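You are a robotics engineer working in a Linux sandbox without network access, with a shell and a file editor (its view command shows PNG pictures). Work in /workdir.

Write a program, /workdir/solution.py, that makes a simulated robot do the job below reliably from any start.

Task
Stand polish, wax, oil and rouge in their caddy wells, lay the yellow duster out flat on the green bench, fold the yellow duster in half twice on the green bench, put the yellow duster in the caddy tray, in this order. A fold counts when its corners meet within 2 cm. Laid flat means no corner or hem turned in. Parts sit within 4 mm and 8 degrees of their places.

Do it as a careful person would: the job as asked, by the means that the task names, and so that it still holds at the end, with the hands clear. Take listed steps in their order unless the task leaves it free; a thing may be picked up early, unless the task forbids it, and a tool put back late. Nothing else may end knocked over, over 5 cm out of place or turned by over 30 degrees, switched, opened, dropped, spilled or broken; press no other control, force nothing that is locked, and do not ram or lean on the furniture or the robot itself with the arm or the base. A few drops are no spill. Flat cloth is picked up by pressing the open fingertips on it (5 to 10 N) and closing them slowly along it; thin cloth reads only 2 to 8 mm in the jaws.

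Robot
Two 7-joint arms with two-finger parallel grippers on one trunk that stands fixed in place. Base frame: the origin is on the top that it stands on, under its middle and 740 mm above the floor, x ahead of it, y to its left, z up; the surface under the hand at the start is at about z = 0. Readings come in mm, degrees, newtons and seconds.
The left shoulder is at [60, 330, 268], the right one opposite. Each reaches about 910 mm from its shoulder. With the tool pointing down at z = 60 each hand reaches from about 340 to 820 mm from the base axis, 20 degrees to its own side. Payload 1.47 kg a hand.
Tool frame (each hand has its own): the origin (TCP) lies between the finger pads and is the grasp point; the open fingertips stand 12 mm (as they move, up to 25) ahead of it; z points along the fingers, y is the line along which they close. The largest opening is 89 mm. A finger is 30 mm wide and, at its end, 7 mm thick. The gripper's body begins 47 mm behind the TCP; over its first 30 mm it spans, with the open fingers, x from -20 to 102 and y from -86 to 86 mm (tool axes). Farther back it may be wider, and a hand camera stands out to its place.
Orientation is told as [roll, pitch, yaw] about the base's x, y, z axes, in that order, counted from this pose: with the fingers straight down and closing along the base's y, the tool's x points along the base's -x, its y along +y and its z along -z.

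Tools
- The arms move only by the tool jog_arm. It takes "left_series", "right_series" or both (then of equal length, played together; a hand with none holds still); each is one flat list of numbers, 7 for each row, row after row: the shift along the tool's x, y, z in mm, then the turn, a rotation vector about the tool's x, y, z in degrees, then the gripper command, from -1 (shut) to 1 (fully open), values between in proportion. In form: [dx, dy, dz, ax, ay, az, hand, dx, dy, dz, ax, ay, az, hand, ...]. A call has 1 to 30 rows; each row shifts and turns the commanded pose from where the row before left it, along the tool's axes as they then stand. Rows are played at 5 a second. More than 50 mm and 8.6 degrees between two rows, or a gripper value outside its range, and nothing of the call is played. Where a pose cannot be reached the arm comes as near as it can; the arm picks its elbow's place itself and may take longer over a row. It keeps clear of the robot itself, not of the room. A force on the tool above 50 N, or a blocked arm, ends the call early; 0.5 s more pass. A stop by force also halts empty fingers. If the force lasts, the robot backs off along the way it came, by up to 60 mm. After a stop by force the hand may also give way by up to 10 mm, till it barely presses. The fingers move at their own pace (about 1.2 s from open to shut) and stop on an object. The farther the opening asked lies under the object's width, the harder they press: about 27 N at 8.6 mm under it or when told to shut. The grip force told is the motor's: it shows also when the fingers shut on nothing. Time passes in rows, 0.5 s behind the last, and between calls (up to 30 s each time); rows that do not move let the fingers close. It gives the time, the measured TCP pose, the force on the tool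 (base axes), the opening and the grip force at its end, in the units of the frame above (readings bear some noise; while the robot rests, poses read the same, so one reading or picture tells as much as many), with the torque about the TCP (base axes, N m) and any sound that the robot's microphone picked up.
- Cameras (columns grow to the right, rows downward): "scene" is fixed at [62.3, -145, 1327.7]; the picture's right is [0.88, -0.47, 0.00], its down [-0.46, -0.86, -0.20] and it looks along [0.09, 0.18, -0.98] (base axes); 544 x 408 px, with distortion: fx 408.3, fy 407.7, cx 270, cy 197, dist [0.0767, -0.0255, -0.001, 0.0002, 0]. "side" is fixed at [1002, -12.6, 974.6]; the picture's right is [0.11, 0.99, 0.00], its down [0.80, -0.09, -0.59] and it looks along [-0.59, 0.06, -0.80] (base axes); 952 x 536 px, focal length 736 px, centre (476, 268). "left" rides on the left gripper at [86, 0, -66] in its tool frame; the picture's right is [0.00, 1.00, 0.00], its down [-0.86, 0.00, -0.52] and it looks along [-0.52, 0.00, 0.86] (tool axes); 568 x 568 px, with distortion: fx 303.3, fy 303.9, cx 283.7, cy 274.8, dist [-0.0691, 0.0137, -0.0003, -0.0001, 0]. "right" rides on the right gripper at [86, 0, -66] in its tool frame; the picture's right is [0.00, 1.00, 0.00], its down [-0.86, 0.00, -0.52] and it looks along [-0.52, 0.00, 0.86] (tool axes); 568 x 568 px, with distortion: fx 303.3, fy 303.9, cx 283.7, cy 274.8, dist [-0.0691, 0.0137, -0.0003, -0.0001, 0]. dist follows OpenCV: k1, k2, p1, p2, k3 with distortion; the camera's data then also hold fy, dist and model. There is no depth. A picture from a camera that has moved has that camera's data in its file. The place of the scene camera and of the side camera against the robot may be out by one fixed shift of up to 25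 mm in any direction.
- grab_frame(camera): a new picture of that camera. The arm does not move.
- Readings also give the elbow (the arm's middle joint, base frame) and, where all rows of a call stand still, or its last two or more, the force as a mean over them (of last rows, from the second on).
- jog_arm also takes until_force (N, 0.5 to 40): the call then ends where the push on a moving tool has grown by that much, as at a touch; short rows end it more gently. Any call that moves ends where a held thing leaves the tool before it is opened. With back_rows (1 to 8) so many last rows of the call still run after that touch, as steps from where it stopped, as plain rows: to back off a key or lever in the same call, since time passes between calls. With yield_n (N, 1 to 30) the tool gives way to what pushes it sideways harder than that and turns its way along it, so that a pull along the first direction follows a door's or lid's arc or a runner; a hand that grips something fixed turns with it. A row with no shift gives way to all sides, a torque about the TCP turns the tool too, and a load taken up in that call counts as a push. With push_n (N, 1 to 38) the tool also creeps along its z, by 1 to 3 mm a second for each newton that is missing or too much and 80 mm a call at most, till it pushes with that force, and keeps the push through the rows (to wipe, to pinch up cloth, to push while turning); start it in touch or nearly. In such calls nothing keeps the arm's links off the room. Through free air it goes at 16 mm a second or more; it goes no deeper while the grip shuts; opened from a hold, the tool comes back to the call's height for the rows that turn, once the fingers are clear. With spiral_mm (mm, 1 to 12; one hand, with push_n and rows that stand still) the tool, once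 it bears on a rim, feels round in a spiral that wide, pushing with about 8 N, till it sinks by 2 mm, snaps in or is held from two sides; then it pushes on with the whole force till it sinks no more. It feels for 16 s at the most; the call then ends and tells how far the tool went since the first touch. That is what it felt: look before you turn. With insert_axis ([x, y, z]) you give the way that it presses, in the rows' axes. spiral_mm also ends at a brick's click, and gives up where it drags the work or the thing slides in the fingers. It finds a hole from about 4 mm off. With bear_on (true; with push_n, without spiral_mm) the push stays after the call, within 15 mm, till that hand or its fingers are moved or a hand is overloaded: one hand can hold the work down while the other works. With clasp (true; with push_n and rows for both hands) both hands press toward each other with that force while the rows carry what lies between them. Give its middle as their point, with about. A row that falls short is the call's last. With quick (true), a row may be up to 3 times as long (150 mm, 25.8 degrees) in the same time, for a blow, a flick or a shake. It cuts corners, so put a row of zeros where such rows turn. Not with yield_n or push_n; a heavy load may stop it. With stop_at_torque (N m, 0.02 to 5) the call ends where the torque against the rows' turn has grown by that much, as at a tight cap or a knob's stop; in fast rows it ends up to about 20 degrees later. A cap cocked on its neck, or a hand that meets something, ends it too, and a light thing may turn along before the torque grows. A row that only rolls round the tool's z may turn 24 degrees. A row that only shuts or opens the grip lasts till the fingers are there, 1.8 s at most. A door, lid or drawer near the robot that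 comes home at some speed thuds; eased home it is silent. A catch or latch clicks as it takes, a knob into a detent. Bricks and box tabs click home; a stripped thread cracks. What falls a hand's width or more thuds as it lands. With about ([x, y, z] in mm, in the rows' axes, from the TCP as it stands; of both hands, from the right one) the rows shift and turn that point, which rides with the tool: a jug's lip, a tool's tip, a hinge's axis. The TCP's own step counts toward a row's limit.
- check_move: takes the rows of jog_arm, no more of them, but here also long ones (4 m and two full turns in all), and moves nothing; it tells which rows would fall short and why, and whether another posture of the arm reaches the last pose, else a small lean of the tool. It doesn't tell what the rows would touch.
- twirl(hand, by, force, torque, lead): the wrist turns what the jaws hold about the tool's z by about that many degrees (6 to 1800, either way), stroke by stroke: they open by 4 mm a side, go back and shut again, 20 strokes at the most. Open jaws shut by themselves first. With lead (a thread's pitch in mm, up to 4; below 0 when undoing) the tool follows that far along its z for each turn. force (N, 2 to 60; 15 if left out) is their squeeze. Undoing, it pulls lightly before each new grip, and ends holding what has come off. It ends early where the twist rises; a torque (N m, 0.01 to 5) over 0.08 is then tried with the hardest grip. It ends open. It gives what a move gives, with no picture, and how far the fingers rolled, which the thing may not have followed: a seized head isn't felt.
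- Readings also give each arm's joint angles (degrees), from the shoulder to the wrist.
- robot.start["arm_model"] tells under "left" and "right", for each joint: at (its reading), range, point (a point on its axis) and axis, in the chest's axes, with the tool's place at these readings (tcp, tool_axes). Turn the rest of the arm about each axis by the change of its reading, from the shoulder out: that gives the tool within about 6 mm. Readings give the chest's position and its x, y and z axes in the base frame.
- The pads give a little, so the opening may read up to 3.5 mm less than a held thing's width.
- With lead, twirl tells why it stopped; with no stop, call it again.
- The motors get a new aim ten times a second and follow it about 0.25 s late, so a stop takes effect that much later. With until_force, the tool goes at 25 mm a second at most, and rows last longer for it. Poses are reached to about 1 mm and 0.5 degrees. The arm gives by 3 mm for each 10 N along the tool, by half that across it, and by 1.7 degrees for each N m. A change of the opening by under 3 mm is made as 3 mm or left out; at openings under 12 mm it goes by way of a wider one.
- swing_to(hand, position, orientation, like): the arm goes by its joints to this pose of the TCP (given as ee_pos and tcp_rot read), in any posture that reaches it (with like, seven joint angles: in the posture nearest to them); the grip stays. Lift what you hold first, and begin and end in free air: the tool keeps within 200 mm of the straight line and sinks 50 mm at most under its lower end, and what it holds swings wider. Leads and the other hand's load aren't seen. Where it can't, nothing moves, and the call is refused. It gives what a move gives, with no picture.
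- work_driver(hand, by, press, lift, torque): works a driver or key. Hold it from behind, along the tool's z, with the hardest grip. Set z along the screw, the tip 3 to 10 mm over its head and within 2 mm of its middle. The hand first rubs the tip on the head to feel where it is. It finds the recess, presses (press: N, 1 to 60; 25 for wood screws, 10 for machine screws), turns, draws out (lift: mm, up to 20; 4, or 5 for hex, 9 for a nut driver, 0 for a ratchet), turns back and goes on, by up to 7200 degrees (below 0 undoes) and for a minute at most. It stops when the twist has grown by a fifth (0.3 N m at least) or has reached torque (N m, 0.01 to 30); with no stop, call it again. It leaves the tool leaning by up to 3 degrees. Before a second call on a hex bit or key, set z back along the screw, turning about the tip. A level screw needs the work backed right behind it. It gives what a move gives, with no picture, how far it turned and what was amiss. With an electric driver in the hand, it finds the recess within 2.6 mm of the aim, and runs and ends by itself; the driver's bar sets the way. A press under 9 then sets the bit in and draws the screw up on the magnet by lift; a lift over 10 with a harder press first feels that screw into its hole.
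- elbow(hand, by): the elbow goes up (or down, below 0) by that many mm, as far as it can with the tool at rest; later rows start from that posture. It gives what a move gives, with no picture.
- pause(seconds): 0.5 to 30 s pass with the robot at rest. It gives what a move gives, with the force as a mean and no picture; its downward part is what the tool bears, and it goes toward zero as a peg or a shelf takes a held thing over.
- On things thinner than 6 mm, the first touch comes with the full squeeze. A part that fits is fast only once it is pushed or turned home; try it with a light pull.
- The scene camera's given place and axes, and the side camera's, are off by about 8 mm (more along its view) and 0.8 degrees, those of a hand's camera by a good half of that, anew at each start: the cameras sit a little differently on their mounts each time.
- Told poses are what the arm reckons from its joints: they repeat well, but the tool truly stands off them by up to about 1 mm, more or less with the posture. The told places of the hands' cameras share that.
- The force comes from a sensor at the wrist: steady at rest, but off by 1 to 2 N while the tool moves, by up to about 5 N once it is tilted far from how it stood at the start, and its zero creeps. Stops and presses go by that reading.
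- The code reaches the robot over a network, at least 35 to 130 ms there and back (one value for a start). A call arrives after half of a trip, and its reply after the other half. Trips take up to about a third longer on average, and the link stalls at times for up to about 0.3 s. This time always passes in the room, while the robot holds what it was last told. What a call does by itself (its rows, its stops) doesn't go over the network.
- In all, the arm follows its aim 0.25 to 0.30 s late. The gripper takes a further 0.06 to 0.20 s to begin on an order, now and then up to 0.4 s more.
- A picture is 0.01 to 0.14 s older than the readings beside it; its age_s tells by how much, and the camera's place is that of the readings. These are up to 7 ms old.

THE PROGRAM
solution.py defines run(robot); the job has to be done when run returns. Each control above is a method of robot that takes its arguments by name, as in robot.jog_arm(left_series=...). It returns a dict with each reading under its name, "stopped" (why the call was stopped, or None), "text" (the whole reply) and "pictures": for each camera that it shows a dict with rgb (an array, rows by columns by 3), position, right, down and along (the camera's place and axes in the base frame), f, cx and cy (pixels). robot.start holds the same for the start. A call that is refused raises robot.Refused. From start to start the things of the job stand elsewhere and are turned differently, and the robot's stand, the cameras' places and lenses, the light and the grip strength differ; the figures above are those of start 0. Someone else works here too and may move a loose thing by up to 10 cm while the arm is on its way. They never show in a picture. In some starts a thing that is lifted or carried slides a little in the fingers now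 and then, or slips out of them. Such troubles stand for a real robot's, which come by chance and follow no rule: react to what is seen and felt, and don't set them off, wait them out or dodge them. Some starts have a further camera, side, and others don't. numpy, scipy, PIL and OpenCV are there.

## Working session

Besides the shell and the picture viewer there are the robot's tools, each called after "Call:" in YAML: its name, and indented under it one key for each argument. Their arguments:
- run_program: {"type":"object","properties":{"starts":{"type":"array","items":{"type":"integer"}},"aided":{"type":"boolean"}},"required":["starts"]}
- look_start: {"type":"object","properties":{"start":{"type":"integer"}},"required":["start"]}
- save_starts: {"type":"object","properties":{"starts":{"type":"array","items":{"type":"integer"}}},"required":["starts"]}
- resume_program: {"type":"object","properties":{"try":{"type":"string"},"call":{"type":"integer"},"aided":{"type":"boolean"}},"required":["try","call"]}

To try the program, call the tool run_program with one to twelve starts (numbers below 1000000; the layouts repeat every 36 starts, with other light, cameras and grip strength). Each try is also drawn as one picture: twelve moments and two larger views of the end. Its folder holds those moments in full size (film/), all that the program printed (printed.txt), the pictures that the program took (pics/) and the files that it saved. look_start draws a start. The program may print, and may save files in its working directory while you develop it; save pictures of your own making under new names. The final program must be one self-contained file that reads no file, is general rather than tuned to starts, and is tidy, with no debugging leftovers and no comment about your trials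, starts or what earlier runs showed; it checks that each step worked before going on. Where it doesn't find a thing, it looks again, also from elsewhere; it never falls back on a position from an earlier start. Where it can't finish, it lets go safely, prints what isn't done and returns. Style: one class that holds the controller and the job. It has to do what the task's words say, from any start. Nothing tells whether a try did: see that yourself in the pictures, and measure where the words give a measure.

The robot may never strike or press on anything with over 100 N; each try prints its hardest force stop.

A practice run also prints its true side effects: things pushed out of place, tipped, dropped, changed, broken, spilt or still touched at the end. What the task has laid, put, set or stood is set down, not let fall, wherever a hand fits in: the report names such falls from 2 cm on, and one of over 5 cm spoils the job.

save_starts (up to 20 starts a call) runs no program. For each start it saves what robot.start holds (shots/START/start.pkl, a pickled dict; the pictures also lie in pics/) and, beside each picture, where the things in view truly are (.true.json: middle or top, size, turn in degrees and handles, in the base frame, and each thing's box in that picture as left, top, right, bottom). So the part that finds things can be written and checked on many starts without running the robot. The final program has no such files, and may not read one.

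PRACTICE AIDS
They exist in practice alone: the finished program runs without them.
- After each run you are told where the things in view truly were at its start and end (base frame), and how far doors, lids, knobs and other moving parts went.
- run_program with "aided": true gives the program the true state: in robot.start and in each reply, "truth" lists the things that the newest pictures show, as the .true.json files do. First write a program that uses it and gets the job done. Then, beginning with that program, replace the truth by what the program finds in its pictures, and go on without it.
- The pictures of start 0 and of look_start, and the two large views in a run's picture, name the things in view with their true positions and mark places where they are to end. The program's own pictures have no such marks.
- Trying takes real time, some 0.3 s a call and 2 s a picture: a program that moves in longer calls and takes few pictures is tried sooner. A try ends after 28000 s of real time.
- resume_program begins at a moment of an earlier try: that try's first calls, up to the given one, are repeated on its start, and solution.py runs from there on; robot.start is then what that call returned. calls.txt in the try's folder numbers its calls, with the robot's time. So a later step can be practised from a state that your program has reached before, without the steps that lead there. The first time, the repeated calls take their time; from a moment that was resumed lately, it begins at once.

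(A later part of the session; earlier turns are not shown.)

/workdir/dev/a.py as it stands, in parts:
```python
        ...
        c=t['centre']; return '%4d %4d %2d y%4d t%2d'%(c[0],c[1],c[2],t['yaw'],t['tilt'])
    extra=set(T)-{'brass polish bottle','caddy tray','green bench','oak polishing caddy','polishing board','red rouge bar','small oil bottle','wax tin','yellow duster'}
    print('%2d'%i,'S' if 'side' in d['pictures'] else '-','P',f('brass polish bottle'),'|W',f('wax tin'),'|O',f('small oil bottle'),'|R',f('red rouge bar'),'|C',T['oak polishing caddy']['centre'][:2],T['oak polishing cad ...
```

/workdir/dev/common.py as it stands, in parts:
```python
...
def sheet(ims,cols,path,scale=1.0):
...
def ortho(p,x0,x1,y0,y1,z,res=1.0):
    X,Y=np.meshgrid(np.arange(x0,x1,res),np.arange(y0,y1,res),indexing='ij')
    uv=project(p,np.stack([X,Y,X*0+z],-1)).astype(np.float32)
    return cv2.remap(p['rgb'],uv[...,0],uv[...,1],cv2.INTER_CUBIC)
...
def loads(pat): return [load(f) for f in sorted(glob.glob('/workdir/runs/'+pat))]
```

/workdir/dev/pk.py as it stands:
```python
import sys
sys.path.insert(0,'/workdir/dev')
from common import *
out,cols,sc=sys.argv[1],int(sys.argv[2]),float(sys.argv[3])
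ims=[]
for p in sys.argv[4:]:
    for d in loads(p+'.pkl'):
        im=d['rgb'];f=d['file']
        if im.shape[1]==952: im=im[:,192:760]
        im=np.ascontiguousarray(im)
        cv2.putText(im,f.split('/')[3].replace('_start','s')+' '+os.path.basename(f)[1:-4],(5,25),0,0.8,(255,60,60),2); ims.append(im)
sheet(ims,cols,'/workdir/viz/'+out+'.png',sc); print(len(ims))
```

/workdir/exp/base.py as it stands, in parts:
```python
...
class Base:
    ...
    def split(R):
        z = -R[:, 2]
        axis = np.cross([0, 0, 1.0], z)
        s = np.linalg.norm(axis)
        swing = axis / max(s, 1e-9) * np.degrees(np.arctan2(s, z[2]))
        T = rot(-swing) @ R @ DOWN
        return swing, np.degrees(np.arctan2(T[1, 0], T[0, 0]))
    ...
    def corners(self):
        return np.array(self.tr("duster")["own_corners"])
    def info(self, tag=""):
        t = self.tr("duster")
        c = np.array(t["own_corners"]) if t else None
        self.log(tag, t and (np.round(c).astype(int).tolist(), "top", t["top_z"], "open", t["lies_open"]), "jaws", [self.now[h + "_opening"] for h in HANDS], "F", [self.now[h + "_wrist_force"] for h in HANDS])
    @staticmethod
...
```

```bash
cd /workdir; cat > dev/looks.py <<'E'
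import sys,glob
sys.path.insert(0,'/workdir/dev')
from common import *
out,cols,res=sys.argv[1],int(sys.argv[2]),float(sys.argv[3])
ims=[]
for pat in sys.argv[4:]:
  for d in loads(pat+'.pkl'):
    im=np.ascontiguousarray(ortho(d,130,660,-400,160,2,res)[::-1,::-1])
    t=d['T'].get('yellow duster')
    if t:
        for k,c in enumerate(t['own_corners']):
            p=(int((160-c[1])/res),int((660-c[0])/res)); cv2.circle(im,p,4,(255,0,0),1); cv2.putText(im,str(k),(p[0]+4,p[1]-4),0,0.4,(255,0,0),1)
    f=d['file']
    cv2.putText(im,f.split('/')[3].replace('_start','s')+' '+str(d['n'])+' '+d['tag']+(' %.2f'%t['lies_open'] if t else ''),(3,14),0,0.45,(255,255,255),1); ims.append(im)
sheet(ims,cols,'/workdir/viz/'+out+'.png'); print(len(ims))
E
python3 dev/looks.py t1 5 1.6 '006_*/p*left*'; cut -c1-330 runs/006_start21/log.txt; python3 dev/pk.py t2 7 0.5 '006_*/p*side*'
```

```text
30
[3 8s 12r] look0 ([[367, 0, 1], [452, -85, 3], [303, -29, 43], [262, 15, 1]], 'top', 64.0, 'open', 0.22) jaws [88.8, 88.8] F [[-0.3, -0.3, -0.5], [-0.1, 0.0, -0.2]]
[3 8s 12r] area 23858.516863050132 [([235.0, -48.0], 142, 3, 69), ([311.0, -171.0], 103, 2, 142), ([450.0, -81.0], 70, 1, 5), ([427.0, -41.0], 136, 1, 51), ([370.0, 15.0], 105, 0, 15), ([292.0, 17.0], 119, 3, 30), ([243.0, 14.0], 108, 3, 19)]
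[7 25s 99r] pinched None [('right', array([428.3, -77.4,  27.5]), array([-0.4,  0. ,  6.1]), 3.2)]
[9 29s 128r] hung ([[398, -278, 289], [428, -299, 443], [373, -382, 189], [341, -293, 136]], 'top', 471.0, 'open', 0.12) jaws [88.8, 2.9] F [[-0.3, -0.5, -0.3], [-0.3, -0.2, -0.4]]
[13 41s 185r] look1 ([[424, -52, 22], [431, 77, 15], [300, -187, 1], [347, -151, 2]], 'top', 46.0, 'open', 0.29) jaws [88.8, 88.8] F [[-0.6, -0.2, -0.6], [-0.2, -0.1, -0.1]]
[13 41s 185r] area 31194.88529991758 [([302.0, -184.0], 100, 2, 4), ([395.0, -175.0], 88, 3, 54), ([463.0, -26.0], 124, 0, 47), ([458.0, 32.0], 135, 1, 52), ([425.0, 87.0], 110, 1, 12), ([364.0, 95.0], 113, 1, 69)]
[13 41s 185r] pair 1 2 {'left': (array([417.45740491,  61.21695241]), np.float64(190.48537278138667)), 'right': (array([ 306.68095068, -157.55442667]), np.float64(196.4546296892072))} body side 1.0
[16 60s 306r] pinched None [('left', array([419.2,  60.1,  29.1]), array([-0.7,  1.6,  7.3]), 2.3), ('right', array([ 308.4, -156.3,   28.3]), array([-0.5,  0.8,  7.4]), 1.2)]
[17 61s 315r] SHORT left [418.1  61.3  96.2] [419.  60. 100.] [38.1, 7.3, -1.1, 132.0, 0.1, 40.6, 47.1]
[19 66s 340r] stretch stopped in row 6 (left hand): the force on the tool changed by as much as was asked; the commanded pose now lies on the row's line, as far along as the tool got 268 [-0.2 -0.2 -0.6] [ 0.   0.  -0.3] [2.0, 0.0]
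[21 66s 347r] hung ([[365, 68, 43], [441, 16, 343], [425, 51, 83], [395, 12, 2]], 'top', 358.0, 'open', 0.14) jaws [2.0, 0.0] F [[-0.5, 0.0, -0.3], [0.1, -0.1, -0.4]]
[23 73s 389r] laid ([[526, 19, 1], [277, 15, 7], [484, 43, 30], [335, 11, 3]], 'top', 54.0, 'open', 0.27) jaws [2.0, 0.0] F [[-0.1, -0.1, 0.8], [0.0, 0.0, -0.3]]
[23 73s 389r] [14.9, -317.9, 562.0] [119.1, 262.0, 552.0]
[26 78s 410r] look2 ([[524, 20, 1], [253, 4, 31], [480, 44, 29], [334, 11, 1]], 'top', 53.0, 'open', 0.28) jaws [88.4, 88.8] F [[-0.2, -0.5, -0.2], [-0.1, 0.1, -0.4]]
[26 78s 410r] area 29500.666460582237 [([414.0, -57.0], 141, 3, 105), ([499.0, -14.0], 102, 0, 42), ([521.0, 14.0], 55, 0, 6), ([468.0, 97.0], 136, 2, 54), ([358.0, 97.0], 146, 3, 89), ([228.0, 27.0], 93, 1, 34)]
[26 78s 410r] pair 0 1 {'left': (array([509.57313064,  38.4453421 ]), np.float64(232.52939298156605)), 'right': (array([254.47095678,  31.47216401]), np.float64(125.98532314926496))} body side -1.0
[29 98s 549r] pinched None [('left', array([510.7,  38.4,  26.9]), array([-0.6, -0.1,  6.8]), 3.2), ('right', array([255.5,  31.9,  27.9]), array([-0.3, -0.2,  6.9]), 8.5)]
[30 99s 559r] SHORT left [509.1  38.8  95. ] [511.  38. 100.] [27.8, 21.8, 5.6, 111.7, -3.2, 46.6, 87.6]
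[32 104s 590r] stretch stopped in row 7 (right hand): the force on the tool changed by as much as was asked; the commanded pose now lies on the row's line, as far along as the tool got 281 [-0.2 -2.8 -0.3] [-0.3  2.4 -0.3] [2.9, 2.9]
[34 105s 596r] hung ([[399, 11, 378], [448, -263, 337], [399, -262, 41], [449, 41, 70]], 'top', 378.0, 'open', 0.13) jaws [2.0, 2.9] F [[-0.4, -0.5, -0.6], [-0.2, 0.2, -0.3]]
[36 112s 624r] laid ([[539, 9, 43], [587, -266, 5], [263, -264, 3], [301, 68, 7]], 'top', 43.0, 'open', 0.89) jaws [2.0, 2.9] F [[0.1, -0.5, 1.5], [-0.2, 0.0, 0.6]]
[36 112s 624r] [235.0, -357.0, 507.1] [256.1, 233.9, 470.0]
[39 117s 634r] look3 ([[615, 20, 9], [592, -286, 5], [266, -266, 3], [300, 66, 7]], 'top', 12.0, 'open', 0.96) jaws [88.8, 88.4] F [[-0.2, -0.3, 0.0], [0.0, 0.1, -0.2]]
[39 117s 634r] area 105706.7627301366 [([265.0, -261.0], 101, 2, 5), ([590.0, -284.0], 94, 1, 3), ([614.0, 20.0], 91, 0, 2), ([301.0, 66.0], 96, 3, 1)]
[39 117s 634r] pair 0 1 {'left': (array([597.60450168,  -1.13176038]), np.float64(170.09823208035516)), 'right': (array([ 579.94252951, -259.1284965 ]), np.float64(175.42826763500534))} body side -1.0
[42 132s 668r] pinched None [('left', array([597.9,  -8.5,  26.2]), array([-0.5, -7.2,  6.8]), 2.9), ('right', array([ 581.4, -252.8,   26.8]), array([1.2, 7. , 6.6]), 4.0)]
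[43 134s 672r] SHORT left [595.1  -8.1  92.6] [598.  -8. 100.] [22.7, 40.1, 12.6, 83.5, -8.9, 57.1, 27.1]
[43 134s 672r] SHORT right [ 579.3 -252.1   95. ] [ 581. -253.  100.] [-19.6, 22.8, 30.0, 114.0, -14.8, 46.8, 22.6]
[45 138s 684r] stretch stopped in row 3 (left hand): the force on the tool changed by as much as was asked; the commanded pose now lies on the row's line, as far along as the tool got 240 [-0.2 -2.5 -0.3] [ 0.   2.2 -0.2] [2.3, 2.9]
[47 139s 689r] hung ([[435, 6, 329], [437, -240, 334], [397, -264, 58], [378, 54, 77]], 'top', 358.0, 'open', 0.17) jaws [2.3, 2.9] F [[-0.3, -1.2, -0.4], [-0.2, 0.1, -0.5]]
[49 146s 712r] laid ([[579, 13, 1], [579, -241, 1], [254, -282, 3], [269, 51, 6]], 'top', 29.0, 'open', 0.88) jaws [2.3, 2.9] F [[-0.3, -0.9, -0.2], [-0.1, 0.0, -0.2]]
[49 146s 712r] [240.9, -362.9, 502.0] [261.9, 229.9, 463.1]
[52 152s 723r] end ([[579, 43, 1], [581, -267, 1], [254, -281, 4], [269, 51, 6]], 'top', 22.0, 'open', 0.94) jaws [88.8, 88.8] F [[-0.3, -0.3, -0.4], [0.0, 0.0, -0.3]]
42
```

View /workdir/viz/t1.png

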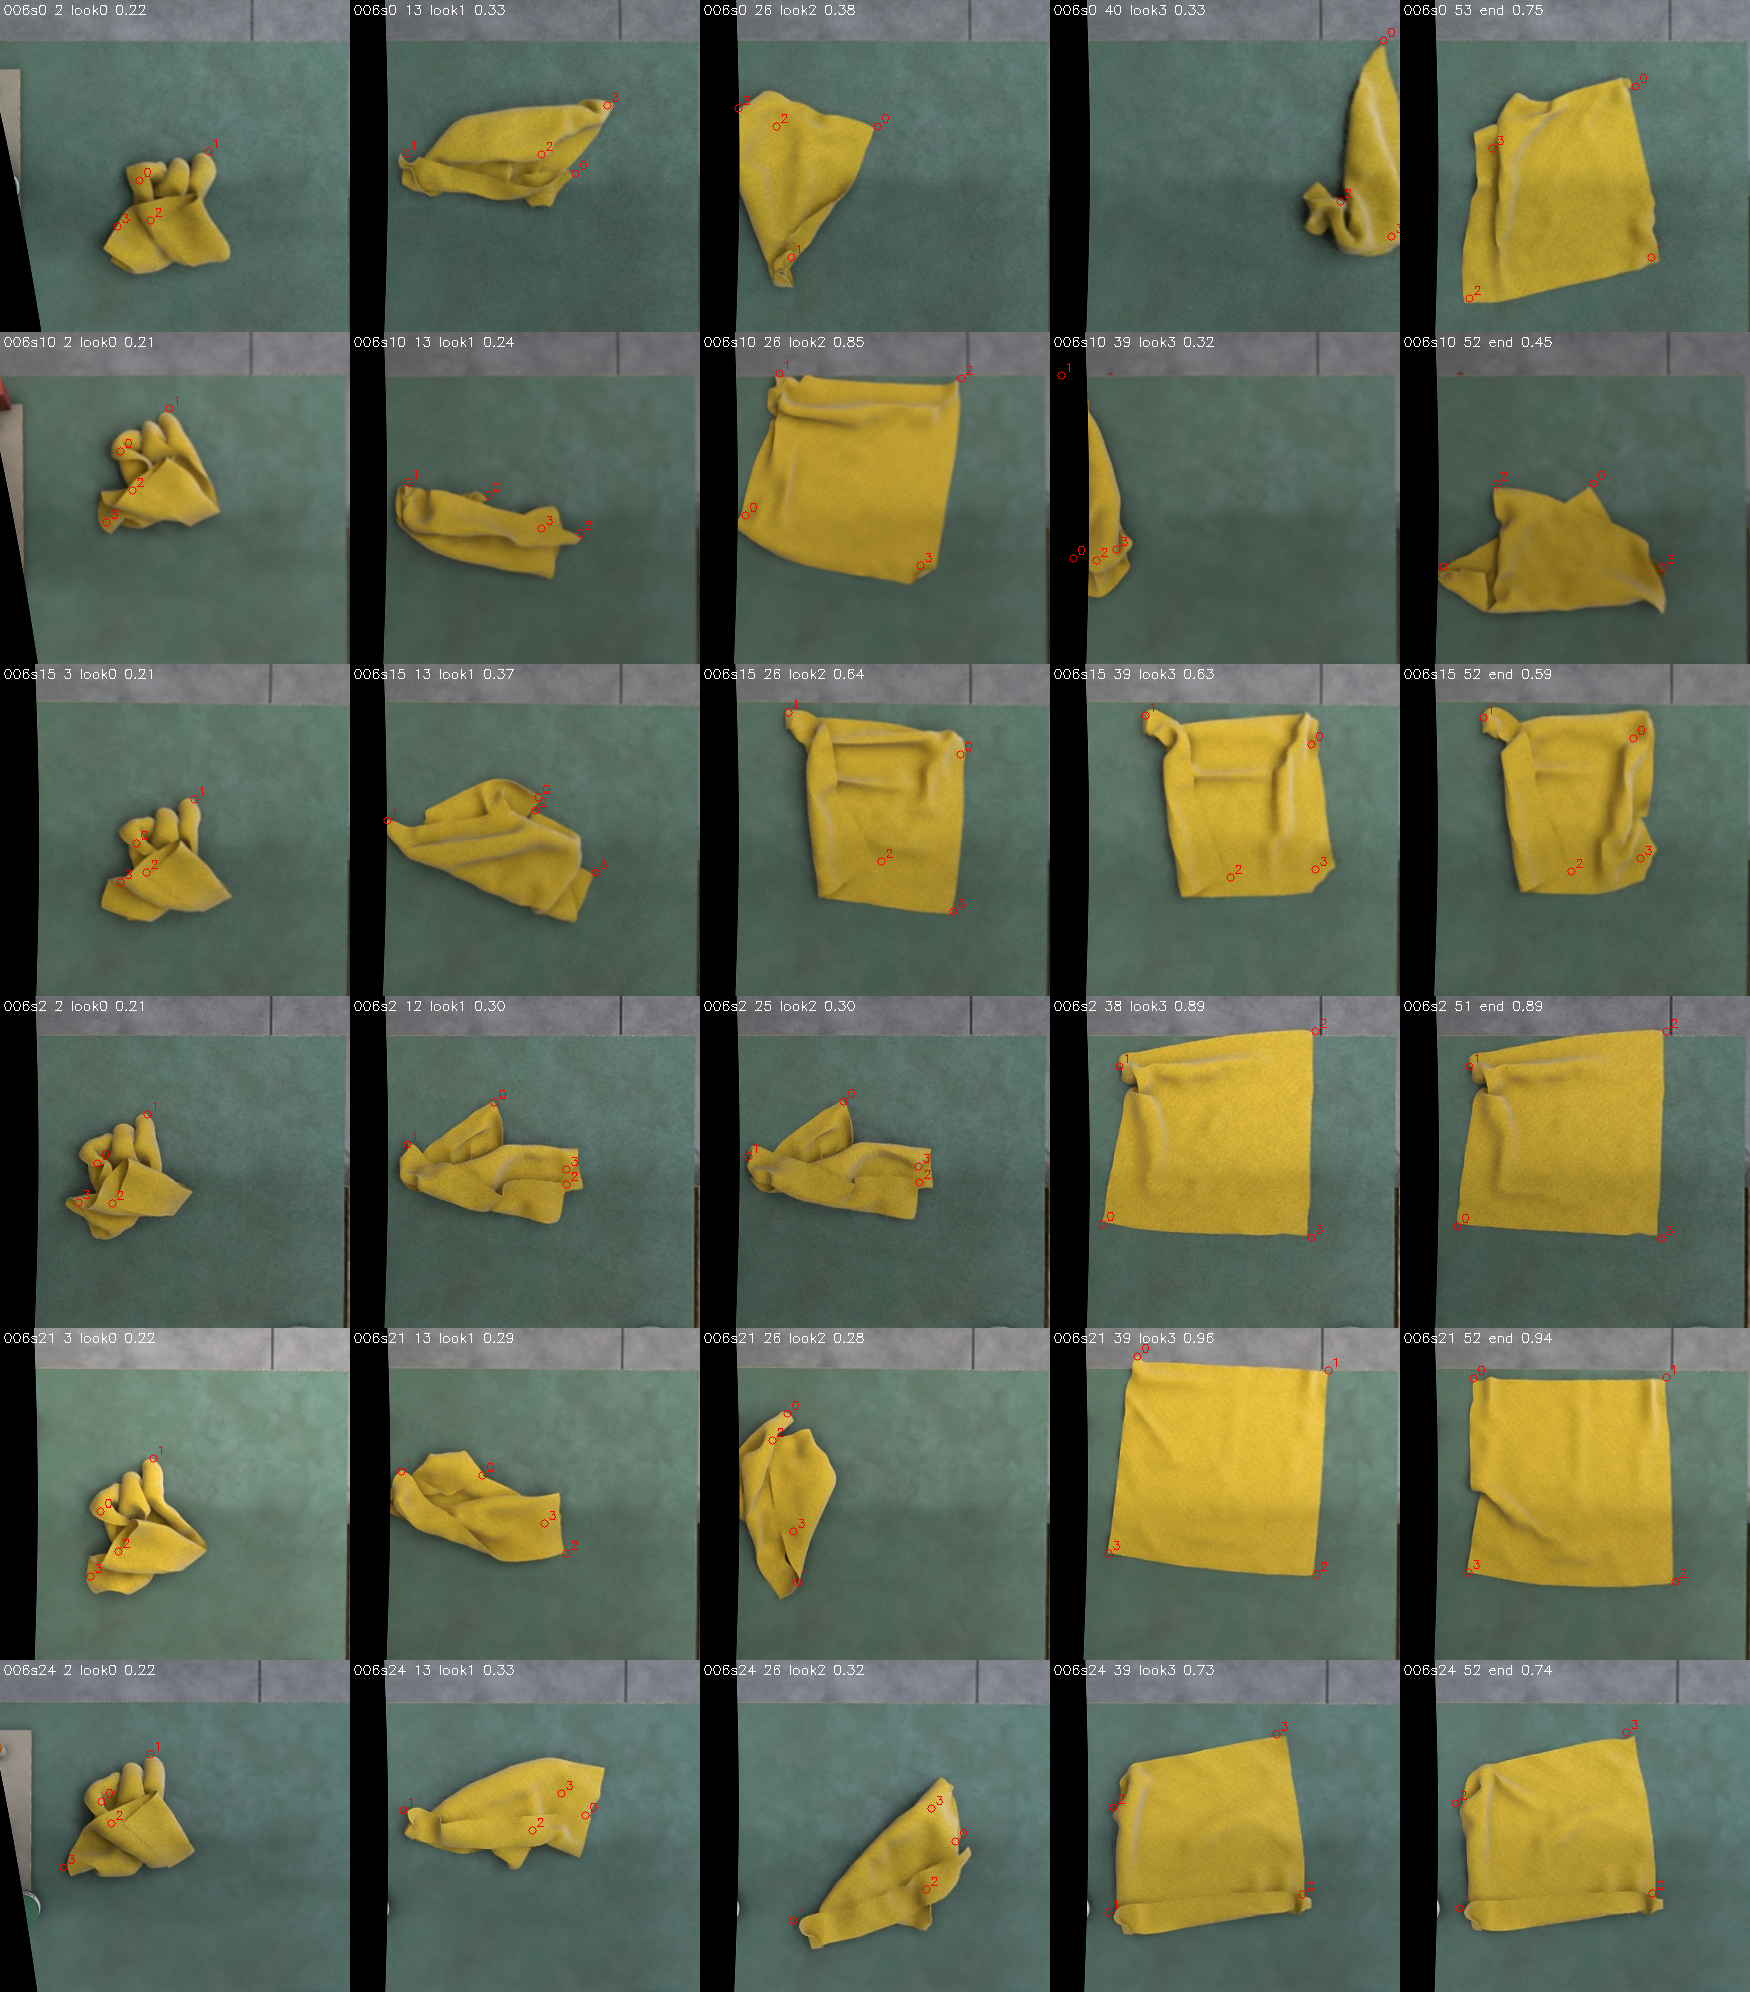

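View /workdir/viz/t2.png

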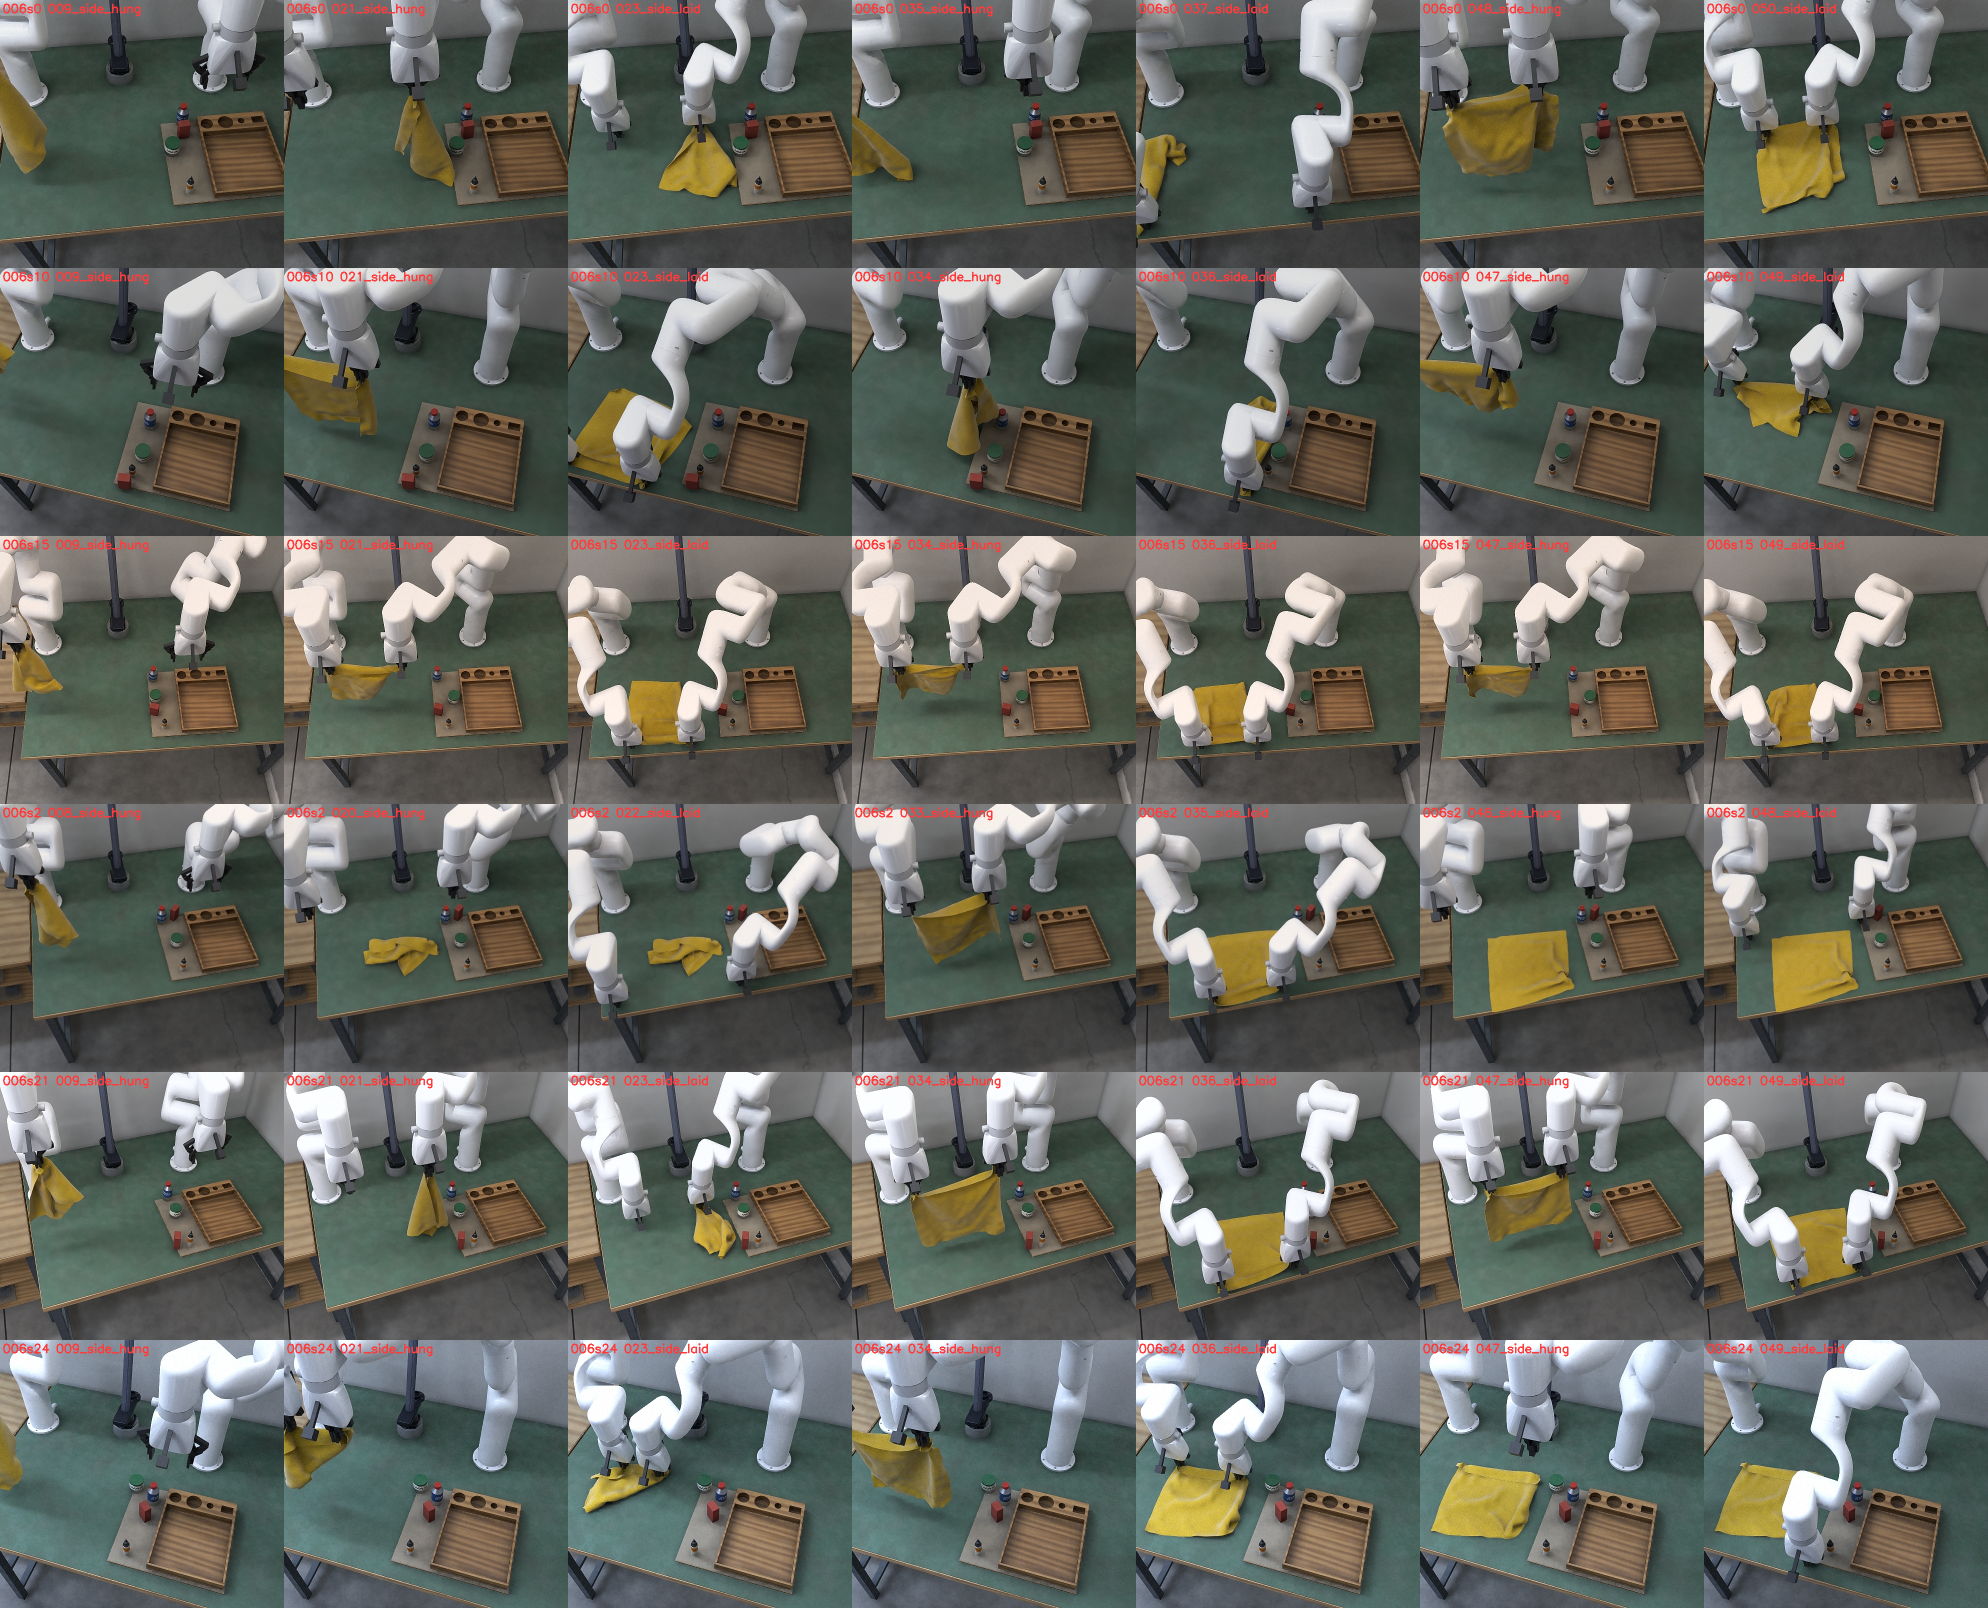

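```bash
cd /workdir; for s in 0 2 10 15 24; do echo == $s; grep -E "pinched|stretch|STOPPED|pair" runs/006_start$s/log.txt | sed -e 's/array//g; s/np.float64//g; s/the force on the tool changed.*tool got//' | cut -c1-220; done; sed -n 1,60p runs/006_start21/calls.txt | cut -c1-200
```

```text
== 0
[7 27s 94r] pinched None [('right', ([ 393. , -159. ,   28.6]), ([0.4, 0. , 7.2]), 8.8)]
[13 42s 174r] pair 1 0 {'left': (([394.98923955,  56.15716641]), (179.25914444169666)), 'right': (([ 364.06301099, -170.88056865]), (232.83948943526588))} body side 1.0
[16 53s 231r] pinched None [('left', ([396.1,  54.3,  28.1]), ([ 1.3, -1. ,  7.4]), 10.0), ('right', ([ 366.1, -170.6,   28.2]), ([ 0.3, -1.3,  6.8]), 2.0)]
[19 60s 278r] stretch stopped in row 9 (right hand):  276 [ 0.1  0.4 -0.1] [0.  0.  0.1] [3.6, 0.0]
[26 72s 352r] pair 3 0 {'left': (([489.61901195,  70.11672405]), (213.75343873736244)), 'right': (([453.08953911, -91.1668854 ]), (160.04588805733667))} body side -1.0
[29 83s 405r] pinched None [('left', ([490.6,  67.8,  27.6]), ([ 1. , -0.9,  6.6]), 0.0), ('right', ([455. , -89.6,  26.3]), ([-0.1,  1.1,  7. ]), 0.9)]
[33 96s 474r] stretch None 470 [0.2 0.  0.2] [ 0.   0.4 -0.4] [0.0, 0.9]
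[40 110s 543r] pair 2 1 {'left': (([ 341.8974029 , -274.83852839]), (135.0)), 'right': (([ 288.67003016, -413.73914072]), (194.71390223352142))} body side 1.0
[43 125s 629r] pinched None [('left', ([ 342.8, -276.6,   29.2]), ([0.1, 0.7, 7.2]), 8.3), ('right', ([ 289.3, -413.4,   27.8]), ([-0.9,  4.4,  9.6]), 6.0)]
[46 132s 656r] stretch stopped in row 10 (left hand):  203 [ 0.1 -2.5 -0.3] [-0.3  2.8  0. ] [2.0, 2.4]
== 2
[6 20s 99r] pinched None [('right', ([448.7, -65.3,  27.9]), ([-0.4,  0.4,  6.5]), 9.2)]
[12 36s 177r] pair 1 2 {'left': (([408.07925689,  43.63523839]), (172.28154068107546)), 'right': (([ 350.69614505, -186.42432524]), (214.50353526082745))} body side -1.0
[15 55s 284r] pinched None [('left', ([409.8,  42.8,  26.6]), ([-0.1,  1.3,  7.4]), 0.0), ('right', ([ 351.7, -186. ,   28.3]), ([-0.6,  0.1,  5.8]), 0.0)]
[18 64s 305r] stretch None 467 [ 0.1 -0.1  0. ] [-0.2  0.6  0. ] [0.0, 0.0]
[25 77s 334r] pair 1 2 {'left': (([403.8714989 ,  54.61956554]), (170.2827021019217)), 'right': (([ 351.17042151, -188.37489456]), (223.8205858191252))} body side -1.0
[28 91s 408r] pinched None [('left', ([405.3,  53.2,  27.2]), ([ 0.8, -0.1,  6.5]), 4.0), ('right', ([ 352.2, -187.5,   28.7]), ([-0.5,  0.1,  7.2]), 2.0)]
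[31 97s 442r] stretch stopped in row 5 (right hand):  260 [ 0.4 -2.4 -0.2] [-0.4  3.4  0.2] [2.0, 2.4]
[38 109s 501r] pair 0 3 {'left': (([305.74061204,  47.82247926]), (168.60078478554476)), 'right': (([ 290.30061958, -226.69563305]), (176.8501325468406))} body side 1.0
[41 120s 540r] pinched None [('left', ([307.6,  47. ,  25.6]), ([-0.4,  0.6,  8.4]), 0.0), ('right', ([ 291.7, -226.9,   26.2]), ([ 0.5, -0.1,  2.8]), 0.0)]
[44 129s 558r] stretch None 471 [0.1 0.1 0. ] [-0.4  0.4  0.3] [0.0, 0.0]
== 10
[7 25s 100r] pinched None [('right', ([ 508.2, -105.8,   30.4]), ([ 0.9, -0.2,  6.3]), 6.1)]
[13 42s 186r] pair 1 2 {'left': (([394.6100166 ,  59.19479096]), (172.99162820489278)), 'right': (([ 333.22007577, -182.46544017]), (144.88423977704994))} body side -1.0
[16 57s 280r] pinched None [('left', ([396. ,  58.2,  29.3]), ([-0.7, -1.4,  7.6]), 6.4), ('right', ([ 335.1, -181.3,   29.1]), ([0.4, 1.9, 5.9]), 2.9)]
[19 63s 322r] stretch stopped in row 6 (left hand):  266 [ 0.2 -3.8 -0.2] [ 0.2  4.  -0.3] [3.5, 2.9]
[26 77s 392r] pair 1 2 {'left': (([573.47100965,  14.70593618]), (173.78172980459726)), 'right': (([ 565.8230795 , -227.23579921]), (185.21116316192808))} body side -1.0
[29 93s 460r] pinched None [('left', ([575.8,  13.8,  27.1]), ([-0.9, -0.3,  6.9]), 5.1), ('right', ([ 567.4, -226.8,   27.1]), ([-0.4,  0.3,  6.7]), 0.0)]
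[30 94s 467r] STOPPED stopped in row 2 (right hand): the held thing left the tool; the commanded pose is now the measured one
[32 103s 516r] stretch None 471 [ 0.  -0.3 -0.5] [0.1 0.7 0.1] [1.9, 0.0]
[39 118s 594r] pair 1 2 {'left': (([522.93276902,  87.36593159]), (91.52404063835763)), 'right': (([261.6723534 ,  85.28476251]), (268.47595936164237))} body side 1.0
[40 121s 599r] STOPPED stopped in row 11 (right hand): the arm was blocked (upper arm on something outside); the commanded pose is now the measured one
[42 134s 638r] pinched None [('left', ([523.7,  83.3,  27.5]), ([-1.8,  0. ,  7.8]), 1.6), ('right', ([262.6,  88.3,  26.5]), ([-0.4,  0.7,  6.8]), 1.9)]
[45 140s 663r] stretch stopped in row 8 (right hand):  299 [ 0.3 -2.9 -0.5] [-0.7  3.2  0.4] [1.9, 1.9]
== 15
[7 20s 57r] pinched None [('right', ([ 423.6, -137.5,   26.5]), ([-0.6,  0.9,  6.8]), 10.4)]
[13 36s 138r] pair 1 0 {'left': (([392.10209363,  81.83608533]), (161.79337208967752)), 'right': (([ 452.05855047, -114.88430168]), (149.75876000433712))} body side -1.0
[16 50s 206r] pinched None [('left', ([394.1,  80.5,  27.6]), ([0. , 0.9, 6.7]), 4.4), ('right', ([ 453.3, -114.8,   26.3]), ([-0.4, -0.1,  8.1]), 1.5)]
[19 56s 256r] stretch stopped in row 9 (right hand):  252 [ 0.  -2.3  0.1] [-0.1  2.1 -0.1] [3.0, 1.5]
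[26 70s 325r] pair 1 0 {'left': (([ 5.69175419e+02, -5.07932304e-01]), (171.8928670692036)), 'right': (([ 537.86356321, -225.48820462]), (178.38822592970303))} body side -1.0
[29 86s 393r] pinched None [('left', ([570.8,  -2.4,  27.6]), ([-0.5, -0.2,  6.8]), 4.1), ('right', ([ 540. , -222.8,   30.4]), ([0.7, 2.5, 7.1]), 3.0)]
[32 91s 428r] stretch stopped in row 5 (left hand):  237 [ 0.4 -2.6 -0.1] [-0.4  2.1 -0.1] [3.7, 3.0]
[39 104s 498r] pair 1 0 {'left': (([565.86218846, -14.66308497]), (156.5299312351558)), 'right': (([ 563.19892293, -241.47916327]), (169.8501001262095))} body side -1.0
[42 121s 579r] pinched None [('left', ([566.7, -17.2,  29.2]), ([-1.2, -1.5,  7.6]), 5.2), ('right', ([ 565.9, -240.4,   28.6]), ([0.5, 0.5, 7.7]), 4.8)]
[45 126s 612r] stretch stopped in row 4 (right hand):  230 [ 0.5 -2.6 -0.2] [-0.1  2.   0. ] [3.3, 2.2]
== 24
[7 21s 68r] pinched None [('right', ([482.6, -77.3,  27.7]), ([-0.9,  0.9,  7.2]), 9.9)]
[13 38s 154r] pair 1 2 {'left': (([408.43178325,  39.25033871]), (176.19003725650657)), 'right': (([350.73442404, -95.48292704]), (144.37134242384667))} body side 1.0
[16 52s 235r] pinched None [('left', ([410.1,  37.4,  27.6]), ([-0.8, -0.6,  8.6]), 3.9), ('right', ([353.2, -92.8,  31.8]), ([0.6, 1.2, 6.8]), 3.1)]
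[19 57s 276r] stretch stopped in row 4 (right hand):  143 [ 0.5 -1.7 -0.1] [-0.3  1.7 -0.3] [2.1, 3.1]
[26 70s 348r] pair 1 0 {'left': (([240.238386  , -26.70300232]), (212.20323896683942)), 'right': (([ 335.62315112, -249.95745407]), (242.97844352722177))} body side 1.0
[29 80s 401r] pinched None [('left', ([240.1, -29.1,  31.9]), ([-0.1,  0. ,  6.9]), 2.9), ('right', ([ 337.4, -249. ,   26.8]), ([-1.5,  0.5,  7. ]), 2.3)]
[32 85s 434r] stretch stopped in row 4 (left hand):  240 [ 0.5 -2.   0.2] [-0.5  2.2 -0.3] [2.3, 2.1]
[39 98s 506r] pair 2 3 {'left': (([477.28334516,  19.99088195]), (221.9963086271655)), 'right': (([ 522.43747877, -194.25211163]), (187.92260474342447))} body side -1.0
[42 106s 535r] STOPPED stopped in row 8 (left hand): the held thing left the tool; the commanded pose is now the measured one
[42 106s 535r] pinched stopped in row 8 (left hand): the held thing left the tool; the commanded pose is now the measured one [('left', ([479.6,  17.9,  27.2]), ([-0.1, -0.2,  1.5]), 13.3), ('right', ([ 523.9, -191.6,   
[45 116s 558r] stretch None 468 [ 0.  -0.3  0.2] [-0.5  0.3  0. ] [0.0, 0.0]
1 6.7 s jog_arm
2 8.1 s jog_arm
3 8.2 s grab_frame
4 11.3 s jog_arm
5 14.3 s jog_arm
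6 15.3 s jog_arm
7 25.1 s jog_arm
8 28.9 s jog_arm
9 29.0 s grab_frame
10 36.8 s jog_arm
11 38.2 s jog_arm
12 41.4 s jog_arm
13 41.5 s grab_frame
14 44.7 s jog_arm
15 46.0 s jog_arm
16 60.2 s jog_arm
17 61.4 s jog_arm
18 63.8 s jog_arm
19 65.6 s jog_arm
20 66.5 s jog_arm
21 66.5 s grab_frame
22 72.8 s jog_arm
23 72.8 s grab_frame
24 75.3 s jog_arm
25 78.3 s jog_arm
26 78.3 s grab_frame
27 82.5 s jog_arm
28 83.7 s jog_arm
29 98.3 s jog_arm
30 99.4 s jog_arm
31 102.4 s jog_arm
32 104.3 s jog_arm
33 105.1 s jog_arm
34 105.2 s grab_frame
35 111.5 s jog_arm
36 111.5 s grab_frame
37 113.9 s jog_arm
38 117.1 s jog_arm
39 117.2 s grab_frame
40 121.7 s jog_arm
41 122.8 s jog_arm
42 132.5 s jog_arm
43 133.5 s jog_arm
44 136.9 s jog_arm
45 138.0 s jog_arm
46 139.0 s jog_arm
47 139.1 s grab_frame
48 145.9 s jog_arm
49 146.0 s grab_frame
50 149.2 s jog_arm
51 152.4 s jog_arm
52 152.5 s grab_frame
```

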